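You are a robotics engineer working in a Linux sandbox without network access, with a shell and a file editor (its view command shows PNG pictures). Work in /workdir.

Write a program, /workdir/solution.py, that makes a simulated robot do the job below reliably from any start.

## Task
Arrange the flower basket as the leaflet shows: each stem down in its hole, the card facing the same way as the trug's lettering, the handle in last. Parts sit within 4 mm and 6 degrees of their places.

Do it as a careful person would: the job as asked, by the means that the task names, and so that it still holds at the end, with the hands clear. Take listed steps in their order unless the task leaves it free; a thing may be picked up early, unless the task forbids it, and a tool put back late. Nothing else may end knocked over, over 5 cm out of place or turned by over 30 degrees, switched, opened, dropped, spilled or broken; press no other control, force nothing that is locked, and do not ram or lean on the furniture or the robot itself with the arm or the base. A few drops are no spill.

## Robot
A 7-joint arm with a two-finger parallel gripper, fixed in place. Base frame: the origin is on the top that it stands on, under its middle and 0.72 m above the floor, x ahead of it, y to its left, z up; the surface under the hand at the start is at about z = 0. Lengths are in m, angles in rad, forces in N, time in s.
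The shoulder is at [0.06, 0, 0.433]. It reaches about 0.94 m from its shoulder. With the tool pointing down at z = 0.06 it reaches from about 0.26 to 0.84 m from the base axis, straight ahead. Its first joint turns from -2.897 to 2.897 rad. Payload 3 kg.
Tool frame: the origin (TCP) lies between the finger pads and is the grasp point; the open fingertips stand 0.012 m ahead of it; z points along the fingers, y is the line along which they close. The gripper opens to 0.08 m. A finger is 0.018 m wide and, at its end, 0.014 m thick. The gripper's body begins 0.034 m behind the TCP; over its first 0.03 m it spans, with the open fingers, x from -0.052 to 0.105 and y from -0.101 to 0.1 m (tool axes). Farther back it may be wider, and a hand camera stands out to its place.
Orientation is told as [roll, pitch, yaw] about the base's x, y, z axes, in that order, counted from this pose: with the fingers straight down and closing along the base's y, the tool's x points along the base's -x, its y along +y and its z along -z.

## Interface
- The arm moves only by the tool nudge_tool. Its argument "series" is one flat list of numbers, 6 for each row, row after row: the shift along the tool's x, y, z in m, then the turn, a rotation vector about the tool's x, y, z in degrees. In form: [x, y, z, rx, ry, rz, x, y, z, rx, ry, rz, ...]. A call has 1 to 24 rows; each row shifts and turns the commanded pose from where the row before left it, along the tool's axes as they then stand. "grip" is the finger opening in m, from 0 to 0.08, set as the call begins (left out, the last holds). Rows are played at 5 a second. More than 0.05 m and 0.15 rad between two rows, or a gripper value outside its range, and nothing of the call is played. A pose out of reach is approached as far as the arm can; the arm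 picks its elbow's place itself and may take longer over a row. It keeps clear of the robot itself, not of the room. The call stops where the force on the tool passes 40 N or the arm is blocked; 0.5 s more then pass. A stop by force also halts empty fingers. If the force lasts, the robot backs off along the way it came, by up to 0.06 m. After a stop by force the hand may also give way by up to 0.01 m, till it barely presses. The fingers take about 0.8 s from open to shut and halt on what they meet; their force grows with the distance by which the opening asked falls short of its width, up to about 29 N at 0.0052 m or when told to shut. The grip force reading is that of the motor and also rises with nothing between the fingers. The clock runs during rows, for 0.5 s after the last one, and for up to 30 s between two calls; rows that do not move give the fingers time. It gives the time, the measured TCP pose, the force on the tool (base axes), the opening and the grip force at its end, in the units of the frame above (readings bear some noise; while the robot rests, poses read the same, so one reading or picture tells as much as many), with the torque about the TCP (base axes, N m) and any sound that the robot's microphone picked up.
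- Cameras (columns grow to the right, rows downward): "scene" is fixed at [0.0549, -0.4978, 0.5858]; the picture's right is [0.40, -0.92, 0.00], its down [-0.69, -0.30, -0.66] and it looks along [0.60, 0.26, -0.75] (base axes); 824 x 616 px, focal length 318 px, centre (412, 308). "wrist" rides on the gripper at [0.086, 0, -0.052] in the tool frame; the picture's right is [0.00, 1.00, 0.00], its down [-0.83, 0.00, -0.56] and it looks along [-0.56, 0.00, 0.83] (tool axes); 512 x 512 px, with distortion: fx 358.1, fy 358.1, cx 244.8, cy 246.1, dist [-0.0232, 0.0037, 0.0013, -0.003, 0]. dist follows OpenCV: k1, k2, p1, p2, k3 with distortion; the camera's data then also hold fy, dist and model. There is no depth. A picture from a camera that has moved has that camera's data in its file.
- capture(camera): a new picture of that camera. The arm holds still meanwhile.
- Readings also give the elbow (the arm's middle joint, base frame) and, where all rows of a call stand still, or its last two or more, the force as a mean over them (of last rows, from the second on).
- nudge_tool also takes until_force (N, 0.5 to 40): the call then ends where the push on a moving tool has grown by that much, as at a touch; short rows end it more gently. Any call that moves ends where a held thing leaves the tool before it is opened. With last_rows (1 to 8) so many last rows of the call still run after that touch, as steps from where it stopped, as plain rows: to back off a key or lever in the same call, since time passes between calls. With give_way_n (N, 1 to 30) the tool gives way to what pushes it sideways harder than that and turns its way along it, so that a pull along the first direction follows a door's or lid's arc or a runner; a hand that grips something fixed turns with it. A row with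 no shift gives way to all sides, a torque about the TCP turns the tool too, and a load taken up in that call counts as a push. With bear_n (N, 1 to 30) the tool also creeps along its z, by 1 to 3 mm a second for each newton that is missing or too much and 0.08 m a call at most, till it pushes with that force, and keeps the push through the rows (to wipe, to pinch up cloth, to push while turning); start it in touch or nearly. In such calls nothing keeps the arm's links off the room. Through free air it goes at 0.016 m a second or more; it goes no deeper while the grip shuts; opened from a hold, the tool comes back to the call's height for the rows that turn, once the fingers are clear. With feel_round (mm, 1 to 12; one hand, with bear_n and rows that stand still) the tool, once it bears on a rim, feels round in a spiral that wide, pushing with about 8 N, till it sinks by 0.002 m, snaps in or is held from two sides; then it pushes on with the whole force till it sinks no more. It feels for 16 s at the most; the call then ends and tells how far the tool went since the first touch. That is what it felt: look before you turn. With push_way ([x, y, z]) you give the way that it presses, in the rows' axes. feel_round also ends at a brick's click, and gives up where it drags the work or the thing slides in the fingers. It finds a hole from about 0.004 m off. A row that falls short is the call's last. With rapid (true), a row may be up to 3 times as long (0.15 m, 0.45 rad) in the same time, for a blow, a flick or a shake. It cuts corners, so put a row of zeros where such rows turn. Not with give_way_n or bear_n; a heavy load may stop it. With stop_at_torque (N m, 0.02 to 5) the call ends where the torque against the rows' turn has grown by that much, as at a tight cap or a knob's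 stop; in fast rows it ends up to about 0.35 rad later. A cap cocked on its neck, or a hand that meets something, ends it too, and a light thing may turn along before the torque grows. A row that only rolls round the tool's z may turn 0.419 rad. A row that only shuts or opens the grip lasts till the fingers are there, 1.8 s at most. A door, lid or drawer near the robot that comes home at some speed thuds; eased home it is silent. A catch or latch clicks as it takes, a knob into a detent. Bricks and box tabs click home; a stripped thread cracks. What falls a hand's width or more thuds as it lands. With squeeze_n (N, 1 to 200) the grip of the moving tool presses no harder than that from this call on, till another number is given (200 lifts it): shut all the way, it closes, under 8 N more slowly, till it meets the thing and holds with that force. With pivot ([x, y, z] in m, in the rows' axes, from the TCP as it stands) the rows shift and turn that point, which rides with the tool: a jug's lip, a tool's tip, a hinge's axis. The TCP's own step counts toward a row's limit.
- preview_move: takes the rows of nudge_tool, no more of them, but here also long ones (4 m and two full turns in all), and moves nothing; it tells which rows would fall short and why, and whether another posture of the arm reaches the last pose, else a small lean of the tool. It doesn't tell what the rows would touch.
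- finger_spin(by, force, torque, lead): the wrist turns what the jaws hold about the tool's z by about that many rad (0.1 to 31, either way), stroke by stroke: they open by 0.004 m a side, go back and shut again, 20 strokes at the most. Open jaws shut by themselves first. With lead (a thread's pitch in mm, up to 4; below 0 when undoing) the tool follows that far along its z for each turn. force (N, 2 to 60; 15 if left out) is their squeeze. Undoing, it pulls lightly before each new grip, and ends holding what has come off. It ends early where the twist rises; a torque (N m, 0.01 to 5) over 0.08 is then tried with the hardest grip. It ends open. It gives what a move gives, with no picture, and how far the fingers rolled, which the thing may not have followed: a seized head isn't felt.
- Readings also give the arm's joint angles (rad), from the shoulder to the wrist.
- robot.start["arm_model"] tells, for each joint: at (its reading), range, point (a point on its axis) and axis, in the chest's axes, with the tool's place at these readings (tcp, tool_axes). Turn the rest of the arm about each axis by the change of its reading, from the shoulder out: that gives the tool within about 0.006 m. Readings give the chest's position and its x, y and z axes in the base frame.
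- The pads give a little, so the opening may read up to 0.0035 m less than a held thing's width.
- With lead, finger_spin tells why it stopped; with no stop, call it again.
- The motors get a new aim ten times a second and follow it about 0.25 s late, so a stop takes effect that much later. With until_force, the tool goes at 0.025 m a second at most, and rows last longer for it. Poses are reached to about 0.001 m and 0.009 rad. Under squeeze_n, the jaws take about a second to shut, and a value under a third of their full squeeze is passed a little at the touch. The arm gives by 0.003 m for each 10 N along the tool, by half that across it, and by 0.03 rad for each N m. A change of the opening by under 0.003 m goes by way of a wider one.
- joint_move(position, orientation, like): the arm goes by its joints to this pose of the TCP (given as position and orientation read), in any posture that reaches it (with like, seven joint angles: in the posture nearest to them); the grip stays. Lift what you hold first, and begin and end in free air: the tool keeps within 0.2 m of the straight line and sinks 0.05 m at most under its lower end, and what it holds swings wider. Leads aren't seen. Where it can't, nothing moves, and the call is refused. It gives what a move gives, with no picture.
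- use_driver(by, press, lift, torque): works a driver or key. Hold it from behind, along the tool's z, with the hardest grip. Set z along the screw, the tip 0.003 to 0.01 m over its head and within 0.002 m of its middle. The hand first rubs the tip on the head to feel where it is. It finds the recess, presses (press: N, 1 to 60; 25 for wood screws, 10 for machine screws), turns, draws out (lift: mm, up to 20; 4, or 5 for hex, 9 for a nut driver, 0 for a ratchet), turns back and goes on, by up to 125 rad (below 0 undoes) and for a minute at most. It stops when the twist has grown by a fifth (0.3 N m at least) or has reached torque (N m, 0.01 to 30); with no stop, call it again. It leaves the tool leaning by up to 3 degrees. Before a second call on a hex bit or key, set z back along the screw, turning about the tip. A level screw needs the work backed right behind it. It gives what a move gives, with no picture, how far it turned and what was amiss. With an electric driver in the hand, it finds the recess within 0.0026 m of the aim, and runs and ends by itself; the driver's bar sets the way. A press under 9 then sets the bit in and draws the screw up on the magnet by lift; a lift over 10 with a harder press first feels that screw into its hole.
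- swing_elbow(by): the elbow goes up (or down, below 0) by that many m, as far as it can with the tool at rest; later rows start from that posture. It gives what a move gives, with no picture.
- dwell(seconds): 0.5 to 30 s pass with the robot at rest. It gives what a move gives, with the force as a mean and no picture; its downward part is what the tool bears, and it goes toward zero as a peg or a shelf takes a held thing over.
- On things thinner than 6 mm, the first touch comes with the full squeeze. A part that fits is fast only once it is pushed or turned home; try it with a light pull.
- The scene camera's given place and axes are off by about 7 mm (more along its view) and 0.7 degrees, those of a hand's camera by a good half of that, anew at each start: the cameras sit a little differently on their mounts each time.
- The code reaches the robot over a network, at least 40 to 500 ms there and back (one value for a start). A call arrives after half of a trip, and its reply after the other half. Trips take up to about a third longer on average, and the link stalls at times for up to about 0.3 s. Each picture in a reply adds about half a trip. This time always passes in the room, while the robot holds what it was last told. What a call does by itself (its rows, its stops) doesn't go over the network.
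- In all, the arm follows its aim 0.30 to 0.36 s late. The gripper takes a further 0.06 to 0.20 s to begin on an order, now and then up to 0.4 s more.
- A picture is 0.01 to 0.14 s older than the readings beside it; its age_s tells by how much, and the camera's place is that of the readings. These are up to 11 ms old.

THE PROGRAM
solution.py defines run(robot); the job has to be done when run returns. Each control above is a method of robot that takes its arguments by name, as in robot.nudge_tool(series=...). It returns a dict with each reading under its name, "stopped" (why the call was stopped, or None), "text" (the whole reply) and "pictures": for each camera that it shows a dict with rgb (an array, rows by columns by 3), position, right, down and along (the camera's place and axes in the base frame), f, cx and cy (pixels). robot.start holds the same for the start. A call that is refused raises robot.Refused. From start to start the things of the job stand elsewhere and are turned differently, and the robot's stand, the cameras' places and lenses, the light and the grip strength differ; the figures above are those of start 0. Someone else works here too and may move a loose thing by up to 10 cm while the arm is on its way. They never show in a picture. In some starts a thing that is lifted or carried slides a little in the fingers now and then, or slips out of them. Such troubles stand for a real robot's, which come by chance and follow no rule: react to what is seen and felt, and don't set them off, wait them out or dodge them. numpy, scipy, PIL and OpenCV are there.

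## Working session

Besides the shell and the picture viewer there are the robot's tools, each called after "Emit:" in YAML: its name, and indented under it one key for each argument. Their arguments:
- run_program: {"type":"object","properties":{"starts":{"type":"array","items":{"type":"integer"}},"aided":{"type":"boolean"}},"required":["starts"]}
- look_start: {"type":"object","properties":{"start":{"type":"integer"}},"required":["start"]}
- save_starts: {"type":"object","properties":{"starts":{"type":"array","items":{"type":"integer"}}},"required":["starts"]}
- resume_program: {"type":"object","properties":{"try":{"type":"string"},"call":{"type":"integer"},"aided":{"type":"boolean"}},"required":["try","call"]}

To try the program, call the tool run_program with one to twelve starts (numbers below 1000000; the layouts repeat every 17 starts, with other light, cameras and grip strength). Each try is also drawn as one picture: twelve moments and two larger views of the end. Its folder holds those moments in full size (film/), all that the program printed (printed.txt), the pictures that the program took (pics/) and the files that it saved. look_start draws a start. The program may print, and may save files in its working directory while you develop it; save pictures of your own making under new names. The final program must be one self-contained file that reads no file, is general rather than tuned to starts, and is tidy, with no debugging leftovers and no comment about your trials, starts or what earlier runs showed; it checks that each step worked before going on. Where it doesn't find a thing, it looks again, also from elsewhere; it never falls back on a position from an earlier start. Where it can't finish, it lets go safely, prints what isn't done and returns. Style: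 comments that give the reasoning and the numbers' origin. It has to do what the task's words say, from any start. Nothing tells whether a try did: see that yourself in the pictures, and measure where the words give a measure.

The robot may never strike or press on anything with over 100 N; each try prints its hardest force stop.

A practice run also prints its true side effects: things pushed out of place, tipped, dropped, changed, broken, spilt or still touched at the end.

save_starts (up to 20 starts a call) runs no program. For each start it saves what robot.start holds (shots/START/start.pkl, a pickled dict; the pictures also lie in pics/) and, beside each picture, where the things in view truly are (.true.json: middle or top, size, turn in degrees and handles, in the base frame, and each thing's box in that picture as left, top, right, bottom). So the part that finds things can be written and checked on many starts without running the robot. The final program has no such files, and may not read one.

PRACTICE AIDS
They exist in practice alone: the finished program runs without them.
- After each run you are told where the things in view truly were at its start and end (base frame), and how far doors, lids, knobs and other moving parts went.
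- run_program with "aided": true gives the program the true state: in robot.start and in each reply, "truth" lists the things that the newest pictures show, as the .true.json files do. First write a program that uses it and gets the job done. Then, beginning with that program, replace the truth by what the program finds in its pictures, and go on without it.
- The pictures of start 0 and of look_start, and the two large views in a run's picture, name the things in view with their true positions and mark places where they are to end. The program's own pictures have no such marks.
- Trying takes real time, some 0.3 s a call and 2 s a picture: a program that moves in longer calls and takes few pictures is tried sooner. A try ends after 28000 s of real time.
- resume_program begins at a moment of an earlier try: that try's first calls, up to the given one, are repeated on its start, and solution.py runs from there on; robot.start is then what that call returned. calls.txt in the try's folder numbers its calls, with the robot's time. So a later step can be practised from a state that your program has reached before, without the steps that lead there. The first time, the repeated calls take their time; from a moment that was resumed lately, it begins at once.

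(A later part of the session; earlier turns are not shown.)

View /workdir/tmp/a.png

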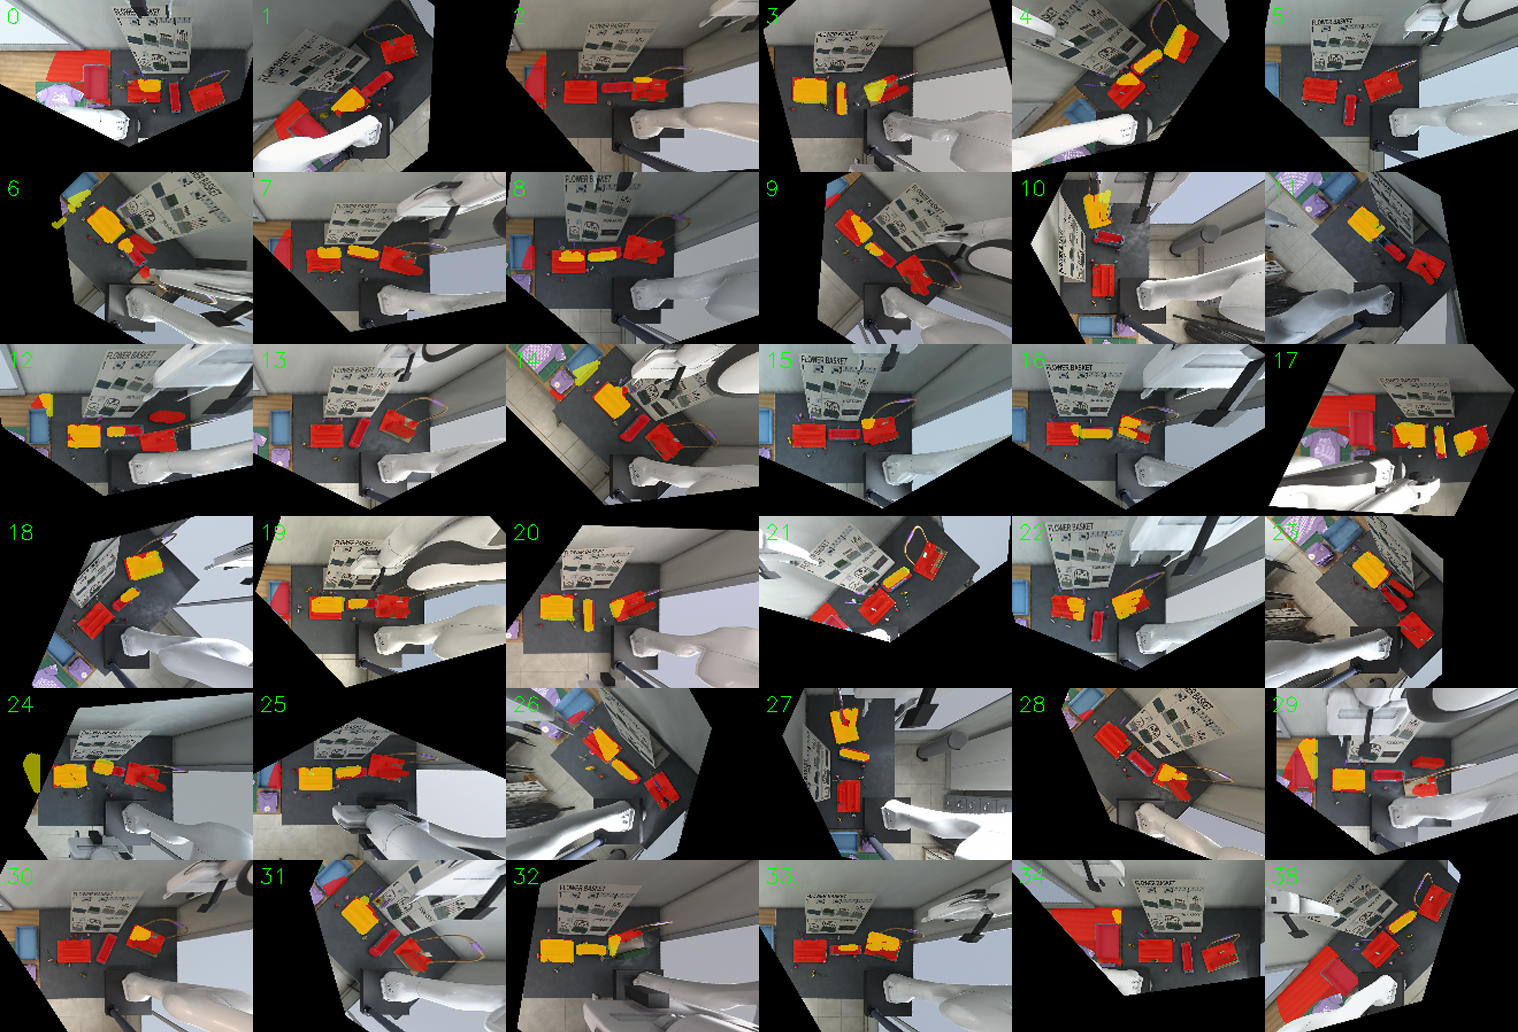

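```bash
cd /workdir; ls; ls parts dev runs; wc -l parts/* dev/*.py; cat parts/00_head.py parts/10_geometry.py parts/20_clearance.py
```

```text
dev
parts
pics
runs
shots
solution.py
start0
tmp
dev:
TR.pkl
base.py
lib.py
mont.py
o1.py
o2.py
o3.py
t_table.py

parts:
00_head.py
10_geometry.py
20_clearance.py
30_arm.py
40_picture.py
50_table.py

runs:
002_start4
003_start4
005_start4
006_start10
006_start18
006_start4
    9 parts/00_head.py
   93 parts/10_geometry.py
  146 parts/20_clearance.py
  301 parts/30_arm.py
   97 parts/40_picture.py
   44 parts/50_table.py
   32 dev/base.py
    6 dev/lib.py
   13 dev/mont.py
   19 dev/o1.py
   31 dev/o2.py
   19 dev/o3.py
   11 dev/t_table.py
  821 total
"""Arranges the flower basket as its leaflet shows."""
import itertools
from collections import namedtuple

import cv2
import numpy as np
from scipy import ndimage, optimize
from scipy.spatial.transform import Rotation


# ---------------------------------------------------------------------------------------------
# Geometry. Poses are 4 x 4 matrices; most helpers also take stacks of them.
# ---------------------------------------------------------------------------------------------

UP = np.array([0.0, 0.0, 1.0])
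TOOL_DOWN = np.diag([-1.0, 1.0, -1.0])  # the tool's axes at roll = pitch = yaw = 0


class Trouble(Exception):
    """A step could not be done; the message says which."""


def norm(vectors):
    return np.linalg.norm(vectors, axis=-1)


def unit(vectors):
    vectors = np.asarray(vectors, float)
    return vectors / np.maximum(norm(vectors), 1e-12)[..., None]


def heading(angle):
    """The level unit vector at this angle from the base's x."""
    return np.stack([np.cos(angle), np.sin(angle), np.zeros_like(angle, float)], -1)


def spin(vectors):
    """The rotation matrices of rotation vectors."""
    vectors = np.asarray(vectors, float)
    return Rotation.from_rotvec(vectors.reshape(-1, 3)).as_matrix().reshape(*vectors.shape, 3)


def turn_of(rotations):
    """The rotation vectors of rotation matrices."""
    flat = Rotation.from_matrix(rotations.reshape(-1, 3, 3))
    return flat.as_rotvec().reshape(rotations.shape[:-1])


def pose(position=(0, 0, 0), rotation=np.eye(3)):
    position, rotation = np.asarray(position, float), np.asarray(rotation, float)
    result = np.zeros(np.broadcast_shapes(position.shape[:-1], rotation.shape[:-2]) + (4, 4))
    result[..., :3, :3], result[..., :3, 3], result[..., 3, 3] = rotation, position, 1
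    return result


def flat_pose(x, y, yaw, z=0.0):
    return pose((x, y, z), spin(yaw * UP))


def yaw_of(frame):
    return np.arctan2(frame[1, 0], frame[0, 0])


def inverse(frames):
    back = np.swapaxes(frames[..., :3, :3], -1, -2)
    return pose(-(back @ frames[..., :3, 3:])[..., 0], back)


def carry(frames, points):
    """Points given in a frame (or in each of a stack of frames), told in its parent's axes."""
    points = np.asarray(points, float)
    if frames.ndim == 2 or points.ndim == 1:
        return np.einsum("...ij,...j->...i", frames[..., :3, :3], points) + frames[..., :3, 3]
    return points @ np.swapaxes(frames[..., :3, :3], -1, -2) + frames[..., None, :3, 3]


def shifted(frames, offset):
    return pose(frames[..., :3, 3] + offset, frames[..., :3, :3])


def gap_between(a, b):
    """How far apart two poses are: in m and in rad."""
    turn = turn_of(np.swapaxes(a[..., :3, :3], -1, -2) @ b[..., :3, :3])
    return norm(a[..., :3, 3] - b[..., :3, 3]), norm(turn)


def straight(start, end, step, turn):
    """Poses on the straight way to end, at most step and turn apart; start is left out."""
    length, angle = gap_between(start, end)
    count = int(max(1, np.ceil(length / step), np.ceil(angle / turn)))
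    share = np.arange(1, count + 1)[:, None] / count
    whole = turn_of(start[:3, :3].T @ end[:3, :3])
    return pose(start[:3, 3] + share * (end[:3, 3] - start[:3, 3]),
                start[:3, :3] @ spin(share * whole))


def across(axis):
    """Two unit vectors square to axis and to each other; the first is level."""
    level = np.cross(UP, axis)
    first = unit(level) if norm(level) > 1e-6 else np.array([0.0, 1.0, 0.0])
    return first, np.cross(axis, first)


# ---------------------------------------------------------------------------------------------
# Clearance. Things are boxes and balls; the hand is boxes along its own axes, the arm balls.
# ---------------------------------------------------------------------------------------------

NO_BALLS = np.zeros((0, 4))
Shape = namedtuple("Shape", "boxes balls", defaults=((), NO_BALLS))


def box(frame, low, high):
    """The box between two corners given in frame, as its middle's pose and its half sizes."""
    low, high = np.asarray(low, float), np.asarray(high, float)
    return frame @ pose((low + high) / 2), np.abs(high - low) / 2


def rod(start, end, radius):
    """A round bar as a row of balls (x, y, z, radius), a radius apart."""
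    count = int(np.ceil(norm(np.subtract(end, start)) / radius)) + 1
    return np.column_stack([np.linspace(start, end, count), np.full(count, radius)])


def carry_balls(frame, balls):
    return np.column_stack([carry(frame, balls[:, :3]), balls[:, 3]])


# The hand as (low corner, high corner, room to leave), in the tool's axes. The spans are the
# data sheet's, split into parts as the scene camera shows them. The arm tracks to 1 mm and
# 0.01 rad, so the room grows from 1.5 mm at the fingers to 10 mm at the wrist.
HAND_PARTS = (
    ((-0.023, -0.102, -0.060), (0.023, 0.102, -0.034), 0.004),   # body, finger side
    ((-0.032, -0.104, -0.125), (0.032, 0.104, -0.060), 0.006),   # body, flange side, cable
    ((-0.053, -0.020, -0.082), (-0.020, 0.020, -0.042), 0.004),  # box on its back
    ((0.074, -0.014, -0.082), (0.110, 0.014, -0.044), 0.004),    # camera
    ((0.020, -0.007, -0.100), (0.080, 0.007, -0.064), 0.004),    # camera's boom
    ((-0.046, -0.097, -0.150), (0.046, 0.046, -0.098), 0.008),   # last link with its buttons
    ((-0.046, -0.046, -0.260), (0.046, 0.046, -0.150), 0.010),   # wrist
)
# A finger as (half width, thickness, from z, to z): it thickens toward its root.
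FINGER_PARTS = ((0.009, 0.0145, -0.009, 0.012), (0.010, 0.021, -0.020, -0.009),
                (0.0105, 0.027, -0.036, -0.020))
FINGER_ROOM = 0.0015
ARM_ROOM = 0.015
# The robot's own stand, as the scene camera shows it: plate with its foot, base, mast.
STAND = Shape([box(np.eye(4), (-0.200, -0.140, 0.0), (0.153, 0.218, 0.102)),
               box(np.eye(4), (-0.100, -0.100, 0.1), (0.140, 0.100, 0.250)),
               box(np.eye(4), (-0.010, -0.075, 0.2), (0.130, 0.075, 0.500)),
               box(np.eye(4), (-0.190, 0.130, 0.1), (-0.110, 0.210, 1.200))])
TABLE_TOP = Shape([box(np.eye(4), (-3, -3, -1), (3, 3, 0))])


def hand_boxes(opening, fingers=True, body=True):
    """Middles, half sizes and the room to leave, for the hand at a finger opening."""
    parts = list(HAND_PARTS) if body else []
    if fingers:
        parts += [((-half, side * opening / 2, low), (half, side * (opening / 2 + thick), high),
                   FINGER_ROOM) for side in (-1, 1) for half, thick, low, high in FINGER_PARTS]
    low, high, room = (np.array(column, float) for column in zip(*parts))
    return (low + high) / 2, np.abs(high - low) / 2, room


def outside(offsets, halves):
    """Signed distance from boxes, of points told from their middles along their axes."""
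    excess = np.abs(offsets) - halves
    return norm(np.maximum(excess, 0)) + np.minimum(excess.max(-1), 0)


def boxes_apart(frames, halves, middles, own_halves):
    """Widest gap over the 15 separating axes between boxes at frames (n) and each of some
    boxes (m) that lie along the axes: n x m, below 0 where they overlap."""
    rotation = frames[:, :3, :3]
    slant = np.abs(rotation)
    offset = frames[:, None, :3, 3] - middles
    gap = (np.abs(offset) - own_halves - (slant @ halves[..., None])[:, None, :, 0]).max(-1)
    gap = np.maximum(gap, (np.abs(offset @ rotation) - halves[:, None] - own_halves @ slant).max(-1))
    theirs = slant[:, :, [1, 2, 0]] * halves[:, None, [2, 0, 1]] \
        + slant[:, :, [2, 0, 1]] * halves[:, None, [1, 2, 0]]
    for i, j, k in ((0, 1, 2), (1, 2, 0), (2, 0, 1)):
        span = np.abs(offset[..., k, None] * rotation[:, None, j]
                      - offset[..., j, None] * rotation[:, None, k])
        ours = own_halves[:, j, None] * slant[:, None, k] + own_halves[:, k, None] * slant[:, None, j]
        length = np.sqrt(np.maximum(1 - rotation[:, None, i] ** 2, 0))
        edge = (span - ours - theirs[:, None, i]) / np.maximum(length, 1e-3)
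        gap = np.maximum(gap, np.where(length > 1e-3, edge, -np.inf).max(-1))
    return gap


class Obstacles:
    """A set of shapes that the hand, the arm and what they hold must keep off."""

    FAR = 0.06  # gaps wider than this are all alike

    def __init__(self, shapes):
        self.shapes = list(shapes)
        boxes = [each for shape in self.shapes for each in shape.boxes]
        self.frames = np.array([frame for frame, _ in boxes]).reshape(-1, 4, 4)
        self.halves = np.array([half for _, half in boxes]).reshape(-1, 3)
        self.back = inverse(self.frames)
        self.clusters = [shape.balls for shape in self.shapes if len(shape.balls)]

    def _from_boxes(self, points):
        """Distance of each point (n) from each box (m): n x m."""
        return outside(carry(self.back, points), self.halves[:, None]).T

    def point_gap(self, points):
        """Distance from each point to the nearest shape, up to FAR at least."""
        flat = points.reshape(-1, 3)
        gap = self._from_boxes(flat).min(1, initial=1.0)
        for balls in self.clusters:
            middle = balls[:, :3].mean(0)
            reach = (norm(balls[:, :3] - middle) + balls[:, 3]).max()
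            near = norm(flat - middle) < reach + 2.5 * self.FAR
            apart = norm(flat[near, None] - balls[:, :3]) - balls[:, 3]
            gap[near] = np.minimum(gap[near], apart.min(1))
        return gap.reshape(points.shape[:-1])

    def hand_gap(self, tools, hand):
        """What is left, beyond the room it needs, between the hand and the shapes at each pose."""
        middles, halves, room = hand
        gap, back = np.full(len(tools), self.FAR), inverse(tools)
        # A ball of 0.19 m round the middle of the hand's body holds all of it.
        core, reach = carry(tools, (0.0, 0.0, -0.11)), 0.19 + self.FAR
        which, other = np.nonzero(self._from_boxes(core) < reach)
        apart = boxes_apart(back[which] @ self.frames[other], self.halves[other], middles, halves)
        np.minimum.at(gap, which, (apart - room).min(1))
        for balls in self.clusters:
            middle = balls[:, :3].mean(0)
            size = (norm(balls[:, :3] - middle) + balls[:, 3]).max()
            rough = outside(carry(back, middle)[:, None] - middles, halves) - size - room
            which, part = np.nonzero(rough < gap[:, None])
            local = carry(back[which], balls[:, :3]) - middles[part, None]
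            apart = (outside(local, halves[part, None]) - balls[:, 3]).min(1) - room[part]
            np.minimum.at(gap, which, apart)
        return gap

    def load_gap(self, tools, load):
        """The same for balls that ride with the tool."""
        if not len(load):
            return np.full(len(tools), self.FAR)
        return np.minimum((self.point_gap(carry(tools, load[:, :3])) - load[:, 3]).min(1), self.FAR)

    def hides(self, eyes, target, spare=0.03):
        """Whether a shape stands between each eye and target, short of the last stretch."""
        way = eyes - target
        share = np.linspace(spare / norm(way), 1, 30).T
        return self.point_gap(target + share[..., None] * way[:, None]).min(1) < 0.004
```

```bash
cd /workdir; cat parts/30_arm.py parts/40_picture.py parts/50_table.py dev/lib.py dev/mont.py
```

```text
# ---------------------------------------------------------------------------------------------
# The arm: its kinematics, ways between poses, and the calls that move it.
# ---------------------------------------------------------------------------------------------

OPEN = 0.08


class Chain:
    """Forward and inverse kinematics from the arm model that the robot gives."""

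    SPARE = 0.06  # rad to keep from a joint's ends; the model is good to about 0.01 rad

    def __init__(self, start):
        model = start["arm_model"]
        chest = pose(start["chest position"], np.transpose(start["chest axes"]))
        self.rest = np.array(model["at"])
        self.low, self.high = np.transpose(model["range"])
        self.axes = unit(np.array(model["axis"]) @ chest[:3, :3].T)
        self.points = carry(chest, model["point"])
        self.tool = chest @ pose(model["tcp"], np.transpose(model["tool_axes"]))
        self.crosses = np.cross(np.eye(3), self.axes[:, None])
        # Balls round the links, each with the joint it rides on: upper arm, elbow, forearm,
        # wrist. The forearm's flat half and the wrist's cap lie on the right of the arm.
        shoulder, upper, elbow, wrist = self.points[1:5]
        left, along = self.axes[5], self.axes[4]
        self.links = [(2, rod((shoulder + upper) / 2, upper, 0.07)),
                      (3, rod(elbow - 0.05 * self.axes[3], elbow + 0.05 * self.axes[3], 0.07)),
                      (4, rod(wrist - 0.33 * along, wrist - 0.2 * along, 0.065)),
                      (4, rod(wrist - 0.2 * along - 0.05 * left, wrist - 0.08 * left, 0.045)),
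                      (5, rod(wrist - 0.07 * left, wrist, 0.058))]

    def motions(self, joints):
        """How each link has moved from the model's posture: n x 7 poses."""
        angle = (joints - self.rest)[..., None, None]
        rotation = np.eye(3) + np.sin(angle) * self.crosses \
            + (1 - np.cos(angle)) * (self.crosses @ self.crosses)
        result = pose(self.points - (rotation @ self.points[..., None])[..., 0], rotation)
        for joint in range(1, 7):
            result[:, joint] = result[:, joint - 1] @ result[:, joint]
        return result

    def forward(self, joints):
        return self.motions(joints)[:, 6] @ self.tool

    def link_balls(self, joints):
        moved = self.motions(joints)
        middles = np.concatenate([carry(moved[:, j], balls[:, :3]) for j, balls in self.links], 1)
        return middles, np.concatenate([balls[:, 3] for _, balls in self.links])

    def spare(self, joints):
        return np.minimum(joints - self.low, self.high - joints).min(-1)

    def strain(self, joints):
        """A cost that is low for postures with the elbow up and all joints off their ends."""
        near = np.maximum(0.45 - np.minimum(joints - self.low, self.high - joints), 0)
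        return 6 * (near ** 2).sum(-1) + 0.12 * joints[..., 2] ** 2 + 0.04 * joints[..., 4] ** 2 \
            + 2 * np.maximum(0.7 - joints[..., 3], 0)

    def solve(self, joints, tools, rounds, ease=0.0):
        """Damped least-squares steps toward the tool poses, and whether each got there. With
        ease the elbow also swings to less strain; without, it moves least, as the robot's does."""
        for _ in range(rounds):
            moved = self.motions(joints)
            now = moved[:, 6] @ self.tool
            axes = (moved[..., :3, :3] @ self.axes[..., None])[..., 0]
            points = (moved[..., :3, :3] @ self.points[..., None])[..., 0] + moved[..., :3, 3]
            # Turns count as the shift they cause 0.3 m away.
            columns = np.concatenate([np.cross(axes, now[:, None, :3, 3] - points), 0.3 * axes], -1)
            turn = turn_of(tools[:, :3, :3] @ np.swapaxes(now[:, :3, :3], 1, 2))
            error = np.concatenate([tools[:, :3, 3] - now[:, :3, 3], 0.3 * turn], -1)
            push = np.maximum(0.45 - (joints - self.low), 0) - np.maximum(0.45 - (self.high - joints), 0)
            wish = ease * (3 * push - joints * (0, 0, 0.12, 0, 0.04, 0, 0))
            rows = np.swapaxes(columns, 1, 2)
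            damping = (2e-5 + 0.05 * (error ** 2).sum(-1))[:, None, None] * np.eye(6)
            wanted = error[..., None] - rows @ wish[..., None]
            step = wish + (columns @ np.linalg.solve(rows @ columns + damping, wanted))[..., 0]
            step /= np.maximum(np.abs(step).max(-1, keepdims=True) / 0.5, 1)
            joints = np.clip(joints + step, self.low + self.SPARE, self.high - self.SPARE)
        length, angle = gap_between(self.forward(joints), tools)
        return joints, (length < 0.0015) & (angle < 0.01)

    def postures(self, tools, now):
        """Postures for each tool pose, from several first guesses: n x guesses x 7, and which hold."""
        shapes = np.array([(0, 0.2, 0, 2.2, 0, 0.8, 0), (0.6, 0.3, -0.7, 2.2, 1.2, 1.0, 0),
                           (-0.6, 0.3, 0.7, 2.2, -1.2, 1.0, 0), (0.9, 0.6, -1.2, 2.3, -1.3, 0.8, 0),
                           (-0.9, 0.6, 1.2, 2.3, 1.3, 0.8, 0)])
        wrist = carry(tools, (0.0, 0.0, -0.2)) - self.points[0]
        guess = np.tile(shapes, (len(tools), 1, 1))
        guess[..., 0] += np.arctan2(wrist[:, 1], wrist[:, 0])[:, None]
        guess = np.concatenate([guess, np.tile(now, (len(tools), 1, 1))], 1).reshape(-1, 7)
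        goals = np.repeat(tools, len(shapes) + 1, 0)
        # The last joint starts at the roll that fits best, taken within its range.
        left = np.swapaxes(self.forward(guess)[:, :3, :3], 1, 2) @ goals[:, :3, :3]
        roll = guess[:, 6] + np.arctan2(left[:, 1, 0] - left[:, 0, 1], left[:, 0, 0] + left[:, 1, 1])
        middle = (self.low[6] + self.high[6]) / 2
        guess[:, 6] = (roll - middle + np.pi) % (2 * np.pi) - np.pi + middle
        joints, _ = self.solve(np.clip(guess, self.low, self.high), goals, 22, ease=0.35)
        joints, good = self.solve(joints, goals, 5)
        return joints.reshape(len(tools), -1, 7), good.reshape(len(tools), -1)

    def track(self, joints, way):
        """The postures along a row of close poses, or None if the arm cannot follow it."""
        result, joints = [], joints[None]
        for tool in way:
            after, good = self.solve(joints, tool[None], 3)
            if not good[0] or np.abs(after - joints).max() > 0.45:
                return None
            joints = after
            result.append(joints[0])
        return np.array(result)


class Arm:
    """The robot, with its last readings and the pose that it was last told."""

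    def __init__(self, robot):
        self.robot, self.chain = robot, Chain(robot.start)
        self.load = NO_BALLS  # what the hand holds, in the tool's axes
        self._read(robot.start)
        self.aim, self.opening = self.tool, self.width

    def _read(self, reply):
        rotation = Rotation.from_euler("xyz", reply["orientation"]).as_matrix() @ TOOL_DOWN
        self.tool = pose(reply["position"], rotation)
        self.joints = np.array(reply["joint angles"])
        self.width, self.force = reply["grip_width"], np.array(reply["wrist_force"])
        self.stopped = reply["stopped"]

    # -- Calls ---------------------------------------------------------------------------------

    def _play(self, way, rest=1, **options):
        """Plays close poses as rows, then rests; tells whether the tool got there unhindered."""
        way = np.concatenate([way, np.repeat(way[-1:], rest, 0)])
        for first in range(0, len(way), 24):
            part = way[first:first + 24]
            steps = inverse(np.concatenate([self.aim[None], part[:-1]])) @ part
            rows = np.column_stack([steps[:, :3, 3], np.degrees(turn_of(steps[:, :3, :3]))])
            self._read(self.robot.nudge_tool(series=rows.round(6).ravel().tolist(), **options))
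            self.aim = part[-1]
            if self.stopped:
                break
        length, angle = gap_between(self.aim, self.tool)
        if self.stopped or length > 0.006 or angle > 0.04:
            self.aim = self.tool
            return False
        return True

    def line(self, *stops, step=0.035, **options):
        """Goes straight from stop to stop at step m a row (a row lasts 0.2 s)."""
        corners = [self.aim, *stops]
        turn = min(0.13, 4 * step)
        return self._play(np.concatenate([straight(a, b, step, turn)
                                          for a, b in zip(corners, corners[1:])]), **options)

    def shift(self, offset, **options):
        return self.line(shifted(self.aim, offset), **options)

    def trim(self, point, goal, within=0.0004):
        """Brings a point that rides with the tool to goal. Joint friction leaves about 0.7 mm
        after any move, and a full correction overshoots, so it corrects by 70 % at a time."""
        for _ in range(4):
            error = goal - carry(self.tool, point)
            if norm(error[:2]) < within and abs(error[2]) < 2 * within:
                break
            self.shift(0.7 * error)

    def grip(self, opening, **options):
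        """Sets the opening and waits for the fingers; returns the width that they then read."""
        self.opening = float(np.clip(opening, 0, OPEN))
        self._play(self.aim[None], rest=0, grip=self.opening, **options)
        return self.width

    def swing(self, joints, tool):
        """Goes by the joints to a pose; tells whether it got there in the posture asked."""
        angles = Rotation.from_matrix(tool[:3, :3] @ TOOL_DOWN).as_euler("xyz")
        try:
            self._read(self.robot.joint_move(position=tool[:3, 3].tolist(),
                                             orientation=angles.tolist(), like=joints.tolist()))
        except self.robot.Refused:
            return False
        arrived = not self.stopped and gap_between(tool, self.tool)[0] < 0.006
        self.aim = tool if arrived else self.tool
        return arrived

    # -- Ways ----------------------------------------------------------------------------------

    def body_gap(self, joints, obstacles):
        """What is left between the arm's links and the obstacles, beyond the room they need."""
        middles, radii = self.chain.link_balls(joints)
        others = Obstacles(shape for shape in obstacles.shapes if shape is not STAND)
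        gap = (others.point_gap(middles) - radii).min(1) - ARM_ROOM
        # Only the forearm and the wrist can swing down to the stand.
        far = len(self.chain.links[0][1]) + len(self.chain.links[1][1])
        to_stand = (Obstacles([STAND]).point_gap(middles[:, far:]) - radii[far:]).min(1)
        return np.minimum(gap, to_stand)

    def _gaps(self, tools, joints, obstacles):
        hand = hand_boxes(max(self.opening, self.width))
        return np.minimum.reduce([obstacles.hand_gap(tools, hand), self.body_gap(joints, obstacles),
                                  obstacles.load_gap(tools, self.load)])

    def _straight_way(self, joints, start, end, obstacles, room):
        """The posture after a straight move that keeps room from the obstacles, else None.
        Near an end that is itself closer than that, the move only has to come no closer."""
        way = np.concatenate([start[None], straight(start, end, 0.015, 0.08)])
        postures = self.chain.track(joints, way)
        if postures is None:
            return None
        gaps = self._gaps(way, postures, obstacles)
        from_start, to_end = (norm(way[:, :3, 3] - each[:3, 3]) for each in (start, end))
        need = np.minimum(gaps[0] + 0.1 * from_start, gaps[-1] + 0.1 * to_end) - 0.002
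        return postures[-1] if (gaps >= np.minimum(need, room)).all() else None

    def _swing_way(self, start, end, obstacles):
        """The postures to swing through, or None if the swing is not clear by 25 mm."""
        share = np.linspace(0, 1, int(np.abs(end - start).max() / 0.05) + 2)[:, None]
        postures = start + share * (end - start)
        tools = self.chain.forward(postures)
        if self._gaps(tools, postures, obstacles).min() < 0.025:
            return None
        # The robot refuses a swing that strays 0.2 m from the line or dips 0.05 m: split those.
        places = tools[:, :3, 3]
        stray = norm(places - (places[0] + share * (places[-1] - places[0]))).max()
        if stray < 0.13 and places[:, 2].min() > min(places[0, 2], places[-1, 2]) - 0.03:
            return [end]
        halves = [self._swing_way(a, b, obstacles)
                  for a, b in ((start, (start + end) / 2), ((start + end) / 2, end))]
        return None if None in halves else halves[0] + halves[1]

    def _exits(self, joints, tool, obstacles):
        """Poses in free air that can be reached straight from a pose, nearest first."""
        inward = unit((self.chain.points[0] - tool[:3, 3]) * (1, 1, 0))
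        reach = norm((tool[:3, 3] - self.chain.points[0])[:2])
        found = []
        for rise in (0.0, 0.07, 0.14, 0.22, 0.3):
            sideways = [0 * UP, -0.4 * rise * tool[:3, 2], np.clip(reach - 0.45, -0.4 * rise, 0.6 * rise) * inward]
            for offset in sideways if rise else sideways[:1]:
                end = shifted(tool, rise * UP + offset)
                after = self._straight_way(joints, tool, end, obstacles, 0.008)
                if after is not None and self._gaps(end[None], after[None], obstacles)[0] > 0.027:
                    found.append((rise, after, end))
                    break
        return found

    def _hubs(self, first, last):
        """Postures with the hand high and near the base, to pass through on a long way."""
        def azimuth(joints):
            x, y, _ = self.chain.forward(joints[None])[0, :3, 3] - self.chain.points[0]
            return np.arctan2(y, x)
        return [np.array([azimuth(joints), lean, 0, bend, 0, np.pi - bend - lean, (first[6] + last[6]) / 2])
                for lean, bend in ((-0.45, 2.35), (-0.1, 1.9)) for joints in (first, last, (first + last) / 2)]

    def route(self, joints, tool, obstacles, onward=()):
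        """Legs to a pose, each (posture or None for a straight move, pose); None if there is no
        way. A straight move is taken if the arm can also follow the onward poses after it."""
        length, angle = gap_between(self.aim, tool)
        if length < 0.35 and angle < 1.7:
            after = self._straight_way(self.joints, self.aim, tool, obstacles, 0.012)
            if after is not None and self.chain.strain(after) < self.chain.strain(joints) + 0.3 \
                    and self.follows(after, [tool, *onward], obstacles):
                return [(None, tool)]
        pairs = sorted(itertools.product(self._exits(self.joints, self.aim, obstacles),
                                         self._exits(joints, tool, obstacles)),
                       key=lambda pair: pair[0][0] + pair[1][0])
        for by_hub in (False, True):
            for (rise, first, out), (sink, last, into) in pairs[::-1][:4] if by_hub else pairs:
                for via in [[hub] for hub in self._hubs(first, last)] if by_hub else [[]]:
                    corners, swings = [first, *via, last], []
                    for a, b in zip(corners, corners[1:]):
                        part = self._swing_way(a, b, obstacles)
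                        if part is None:
                            break
                        swings += part
                    else:
                        legs = [(each, self.chain.forward(each[None])[0]) for each in swings[:-1]]
                        return [(None, out)] * (rise > 0) + legs + [(last, into)] \
                            + [(None, tool)] * (sink > 0)
        return None

    def follows(self, joints, stops, obstacles):
        """Whether the arm can go straight through the stops with its links clear."""
        way = [stops[0][None]] + [straight(a, b, 0.02, 0.1) for a, b in zip(stops, stops[1:])]
        postures = self.chain.track(joints, np.concatenate(way))
        return postures is not None and self.body_gap(postures, obstacles).min() > 0

    def travel(self, legs):
        """Goes along a route; tells whether it got to the end."""
        return all(self.line(tool) if joints is None else self.swing(joints, tool)
                   for joints, tool in legs)

    def reachable(self, tools, obstacles, effort=0.1):
        """For each pose the best posture and its cost (infinite where there is none)."""
        joints, good = self.chain.postures(tools, self.joints)
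        cost = self.chain.strain(joints) + effort * np.abs(joints - self.joints).max(-1)
        gap = np.full(good.shape, -1.0)
        gap[good] = self.body_gap(joints[good], obstacles)
        cost = np.where(gap > 0, cost + 20 * np.maximum(0.02 - gap, 0), np.inf)
        best = cost.argmin(1)
        return joints[np.arange(len(tools)), best], cost.min(1)


# ---------------------------------------------------------------------------------------------
# Pictures: where their pixels look, and what colour they are.
# ---------------------------------------------------------------------------------------------


class Camera:
    """What is learnt about one camera in this run: its colour cast and its mounting error."""

    def __init__(self, name):
        self.name, self.error, self.balance = name, np.eye(4), None


class Picture:
    def __init__(self, data, camera):
        self.camera, self.rgb = camera, np.ascontiguousarray(data["rgb"], np.uint8)
        axes = np.column_stack([data["right"], data["down"], data["along"]])
        self.given = pose(data["position"], Rotation.from_matrix(axes).as_matrix())
        self.focal = np.array([data["f"], data.get("fy", data["f"])], float)
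        self.centre = np.array([data["cx"], data["cy"]], float)
        self.lens = np.array(data.get("dist", np.zeros(5)), float)
        self.size = np.array(self.rgb.shape[1::-1])
        self.masks = {}
        if camera.balance is None:
            # Table and walls are grey, and fill most of any picture.
            pixels = self.rgb[::4, ::4].reshape(-1, 3) + 1.0
            top = pixels.max(1)
            grey = pixels[(pixels.min(1) > 0.72 * top) & (top > 35) & (top < 240)]
            camera.balance = np.median(grey[:, 1:2] / grey, 0) if len(grey) else np.ones(3)

    @property
    def frame(self):
        return self.given @ self.camera.error

    @property
    def eye(self):
        return self.frame[:3, 3]

    def _bend(self, plane):
        k1, k2, p1, p2, k3 = self.lens
        x, y = plane[..., 0], plane[..., 1]
        r2 = np.minimum(x * x + y * y, 4)
        radial = 1 + r2 * (k1 + r2 * (k2 + r2 * k3))
        return np.stack([x * radial + 2 * p1 * x * y + p2 * (r2 + 2 * x * x),
                         y * radial + p1 * (r2 + 2 * y * y) + 2 * p2 * x * y], -1)

    def pixels(self, points):
        """Where points fall in the picture; far outside it if they are behind the camera."""
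        local = carry(inverse(self.frame), points)
        plane = local[..., :2] / np.maximum(local[..., 2:], 1e-3)
        seen = (local[..., 2:] > 0.01) & (np.abs(plane).max(-1, keepdims=True) < 3)
        return np.where(seen, self._bend(np.clip(plane, -3, 3)) * self.focal + self.centre, -1e3)

    def sights(self, pixels):
        """The directions of pixels in the camera's own axes."""
        plane = bent = (np.asarray(pixels, float) - self.centre) / self.focal
        for _ in range(4):
            plane = plane + bent - self._bend(plane)
        return unit(np.concatenate([plane, np.ones_like(plane[..., :1])], -1))

    def rays(self, pixels):
        return self.sights(pixels) @ self.frame[:3, :3].T

    def at_height(self, pixels, height):
        """Where the pixels' rays meet a level plane."""
        rays = self.rays(pixels)
        return self.eye + rays * ((height - self.eye[2]) / np.minimum(rays[..., 2], -1e-3))[..., None]

    def inside(self, pixels, border=2):
        return ((pixels >= border) & (pixels <= self.size - 1 - border)).all(-1)

    def scale(self, point):
        """Pixels to a metre at a point."""
        return self.focal[0] / np.maximum(carry(inverse(self.frame), point)[..., 2], 0.01)

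    @staticmethod
    def sample(image, pixels):
        """An image's values between its pixels; 0 outside it."""
        flat = pixels.reshape(-1, 2).astype(np.float32)
        padded = np.resize(flat, (len(flat) // 1024 + 1, 1024, 2)) if len(flat) else np.zeros((1, 1, 2), np.float32)
        values = cv2.remap(np.asarray(image, np.float32), padded, None, cv2.INTER_LINEAR)
        return values.reshape(-1, *image.shape[2:])[:len(flat)].reshape(pixels.shape[:-1] + image.shape[2:])

    @property
    def colours(self):
        """The picture without its colour cast, smoothed just enough to quiet the grain."""
        if "rgb" not in self.masks:
            self.masks["rgb"] = cv2.GaussianBlur(self.rgb * self.camera.balance.astype(np.float32), (0, 0), 0.6)
        return self.masks["rgb"]

    @property
    def hsv(self):
        """Hue in degrees, saturation from 0 to 1 and brightness."""
        if "hsv" not in self.masks:
            self.masks["hsv"] = np.moveaxis(cv2.cvtColor(self.colours + 2, cv2.COLOR_RGB2HSV), -1, 0)
        return self.masks["hsv"]


# ---------------------------------------------------------------------------------------------
# A first, rough map: where on the table there are things at all.
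# ---------------------------------------------------------------------------------------------

CELL = 0.01
_LINE = np.arange(-1.1, 1.1, CELL)
GROUND = np.stack([*np.meshgrid(_LINE, _LINE, indexing="ij"), np.zeros((len(_LINE),) * 2)], -1)


def disc(radius):
    return cv2.getStructuringElement(cv2.MORPH_ELLIPSE, (2 * radius + 1,) * 2)


def coloured_ground(picture):
    """The cells of GROUND under big coloured things that have dark, grey table round them.
    That leaves out the leaflet's prints and whatever lies on the wooden table next door."""
    places = GROUND + 0.02 * UP
    pixels, way = picture.pixels(places), picture.eye - places
    seen = picture.inside(pixels) & (norm(way[..., :2]) < 2.2 * way[..., 2]) & (norm(GROUND) < 1.0)
    _, saturation, value = (picture.sample(layer, pixels) for layer in picture.hsv)
    coloured = seen & (saturation > 0.27) & (value > 20)
    labels, count = ndimage.label(cv2.morphologyEx(coloured.astype(np.uint8), cv2.MORPH_OPEN, disc(2)))
    found = np.zeros_like(seen)
    for index in range(1, count + 1):
        blob = (labels == index).astype(np.uint8)
        rim = seen & (cv2.dilate(blob, disc(4)) > cv2.dilate(blob, disc(1)))
        dark = (saturation[rim] < 0.27) & (value[rim] < 1.1 * np.percentile(value[blob > 0], 80))
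        if 0.007 < blob.sum() * CELL ** 2 < 0.25 and dark.sum() > 0.58 * rim.sum():
            found |= blob > 0
    return found


def fence(corners):
    """Walls round the convex hull of places known to be inside the room."""
    hull = cv2.convexHull(np.asarray(corners, np.float32)[:, :2].copy())
    hull = cv2.approxPolyDP(hull, 0.015, True)[:, 0].astype(float)
    walls = []
    for a, b in zip(hull, np.roll(hull, -1, 0)):
        out = unit((b[1] - a[1], a[0] - b[0]))
        out *= np.sign(out @ (a - hull.mean(0)))
        walls.append(box(flat_pose(*a, np.arctan2(out[1], out[0])), (0, -3, -1), (1, 3, 2)))
    return Shape(walls)

import glob,pickle,json,sys,os,time
sys.path.insert(0,'/workdir/dev')
from mont import mont
for f in sorted(glob.glob('/workdir/parts/*.py')): exec(compile(open(f).read(),f,'exec'))
np.set_printoptions(suppress=True,linewidth=200,precision=4)
def start_of(i): return pickle.load(open(f'/workdir/shots/{i}/start.pkl','rb'))
import cv2,numpy as np,sys
def mont(ims,cols,out,scale=1.0):
    ims=[cv2.imread(i) if isinstance(i,str) else i for i in ims]
    if scale!=1: ims=[cv2.resize(i,None,fx=scale,fy=scale,interpolation=cv2.INTER_AREA if scale<1 else cv2.INTER_CUBIC) for i in ims]
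    h=max(i.shape[0] for i in ims); w=max(i.shape[1] for i in ims)
    rows=(len(ims)+cols-1)//cols
    M=np.zeros((rows*h,cols*w,3),np.uint8)
    for k,i in enumerate(ims):
        if i.ndim==2: i=cv2.cvtColor(i,cv2.COLOR_GRAY2BGR)
        M[k//cols*h:k//cols*h+i.shape[0],k%cols*w:k%cols*w+i.shape[1]]=i
    cv2.imwrite(out,M)
if __name__=='__main__':
    mont(sys.argv[4:],int(sys.argv[2]),sys.argv[1],float(sys.argv[3]))
```

View /workdir/start0/pics/000_scene.png

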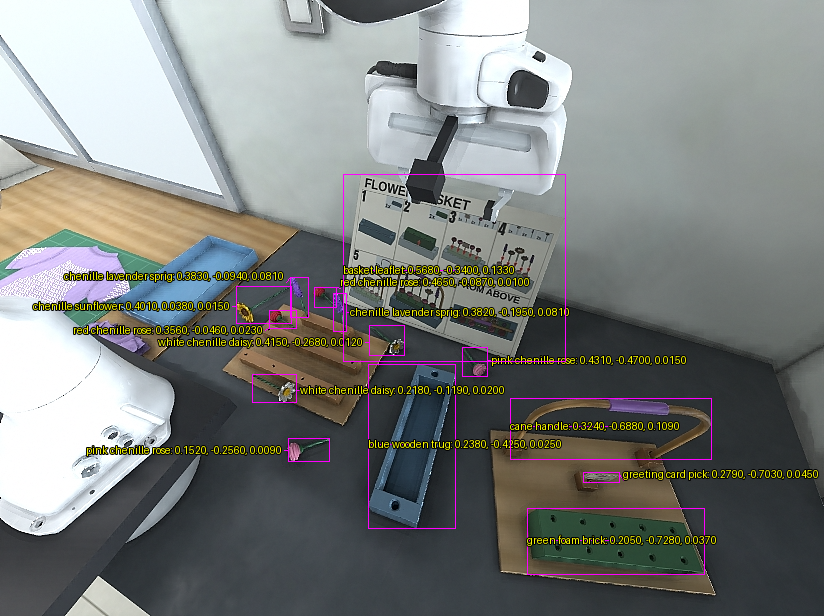

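```bash
cd /workdir; python3 - <<'E'
import json
d=json.load(open('shots/0/pics/000_scene.true.json'))
print(type(d)); 
L=d if isinstance(d,list) else d['things']
for t in L: print({k:v for k,v in t.items() if k!='box'})
E
ls runs/003_start4; cat dev/base.py
```

```text
<class 'dict'>
{'name': 'blue wooden trug', 'centre': [0.238, -0.425, 0.025], 'size': [0.251, 0.075, 0.05], 'yaw': 6.0, 'tilt': 0, 'foot_top_z': [0.0, 0.05]}
{'name': 'green foam brick', 'centre': [0.205, -0.728, 0.037], 'size': [0.2, 0.054, 0.058], 'yaw': -72.0, 'tilt': 0, 'foot_top_z': [0.008, 0.066]}
{'name': 'red chenille rose', 'centre': [0.465, -0.087, 0.01], 'size': [0.03, 0.03, 0.072], 'yaw': -11.0, 'tilt': 77, 'foot_top_z': [-0.016, 0.035]}
{'name': 'red chenille rose', 'centre': [0.356, -0.046, 0.023], 'size': [0.03, 0.03, 0.072], 'yaw': 171.0, 'tilt': 90, 'foot_top_z': [0.004, 0.041]}
{'name': 'pink chenille rose', 'centre': [0.152, -0.256, 0.009], 'size': [0.03, 0.03, 0.072], 'yaw': -171.0, 'tilt': 77, 'foot_top_z': [-0.016, 0.035]}
{'name': 'pink chenille rose', 'centre': [0.431, -0.47, 0.015], 'size': [0.03, 0.03, 0.072], 'yaw': -39.0, 'tilt': 90, 'foot_top_z': [0.0, 0.03]}
{'name': 'white chenille daisy', 'centre': [0.218, -0.119, 0.02], 'size': [0.041, 0.041, 0.108], 'yaw': -5.0, 'tilt': 79, 'foot_top_z': [-0.011, 0.05]}
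{'name': 'white chenille daisy', 'centre': [0.415, -0.268, 0.012], 'size': [0.041, 0.041, 0.108], 'yaw': -25.0, 'tilt': 79, 'foot_top_z': [-0.019, 0.042]}
{'name': 'chenille lavender sprig', 'centre': [0.383, -0.094, 0.081], 'size': [0.018, 0.018, 0.145], 'yaw': -90.0, 'tilt': 1, 'foot_top_z': [0.008, 0.153]}
{'name': 'chenille lavender sprig', 'centre': [0.382, -0.195, 0.081], 'size': [0.018, 0.018, 0.145], 'yaw': -90.0, 'tilt': 1, 'foot_top_z': [0.008, 0.153]}
{'name': 'chenille sunflower', 'centre': [0.401, 0.038, 0.015], 'size': [0.055, 0.055, 0.142], 'yaw': -99.0, 'tilt': 79, 'foot_top_z': [-0.025, 0.056]}
{'name': 'greeting card pick', 'centre': [0.279, -0.703, 0.045], 'size': [0.04, 0.005, 0.074], 'yaw': -72.0, 'tilt': 2, 'foot_top_z': [0.008, 0.082]}
{'name': 'cane handle', 'centre': [0.324, -0.688, 0.109], 'size': [0.239, 0.014, 0.202], 'yaw': -72.0, 'tilt': 0, 'foot_top_z': [0.008, 0.21]}
{'name': 'basket leaflet', 'centre': [0.568, -0.34, 0.133], 'size': [0.42, 0.193, 0.265], 'yaw': -90.0, 'tilt': 0, 'foot_top_z': [0.0, 0.265]}
brick0.pkl
brick0.png
calls.txt
card0.pkl
card0.png
film
film.png
handle0.pkl
handle0.png
leaf0.pkl
leaf0.png
leaf1.pkl
leaf1.png
leaf2.pkl
leaf2.png
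leaf3.pkl
leaf3.png
leaf4.pkl
leaf4.png
leaf5.pkl
leaf5.png
pics
printed.txt
solution.py
trug0.pkl
trug0.png
trug1.pkl
trug1.png
import numpy as np, cv2, pickle
from scipy.spatial.transform import Rotation as Rot
R0=np.diag([-1.,1.,-1.])
def R_of(o): return Rot.from_euler('xyz',o).as_matrix()@R0
def o_of(R): return Rot.from_matrix(R@R0.T).as_euler('xyz').tolist()
def unit(v): v=np.asarray(v,float); return v/np.linalg.norm(v)
CAM_P=np.array([0.086,0,-0.052]); CAM_R=np.array([[0,1,0],[-0.8274,0,-0.5615],[-0.5615,0,0.8274]]).T
def look_pose(eye,target,down):
    a=unit(np.array(target)-eye); d=unit(np.array(down)-a*np.dot(a,down)); r=np.cross(d,a)
    R=np.column_stack([r,d,a])@CAM_R.T
    return np.array(eye)-R@CAM_P,Rot.from_matrix(R).as_matrix()
class Arm:
    def __init__(s,robot): s.r=robot; s.take(robot.start)
    def take(s,o):
        s.o=o; s.p=np.array(o['position']); s.R=R_of(o['orientation']); return o
    def rows(s,way,step=0.04,turn=0.12):
        p,R=s.p,s.R; out=[]
        for (q,Q) in way:
            q=np.array(q,float); w=Rot.from_matrix(R.T@Q).as_rotvec()
            n=int(max(1,np.ceil(np.linalg.norm(q-p)/step),np.ceil(np.linalg.norm(w)/turn)))
            d=(q-p)/n
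            for i in range(n):
                out.append(list(R.T@d)+list(np.degrees(w/n))); R=R@Rot.from_rotvec(w/n).as_matrix()
            p=q
        return out
    def go(s,*way,step=0.04,turn=0.12,**kw):
        rows=s.rows(way,step,turn)
        for i in range(0,len(rows),24):
            o=s.take(s.r.nudge_tool(series=[float(x) for r in rows[i:i+24] for x in r],**kw))
            if o['stopped']: print('STOP',o['stopped']); break
        print('go err',np.round(1000*(s.p-way[-1][0]),1),np.round(np.degrees(Rot.from_matrix(s.R@way[-1][1].T).as_rotvec()),2),'t',o['time'],list(o['pictures']))
        return o
```

```bash
cd /workdir; python3 dev/mont.py tmp/m.png 3 1 runs/003_start4/{leaf0,trug0,trug1,brick0,card0,handle0}.png
```

```text
(no output)
```

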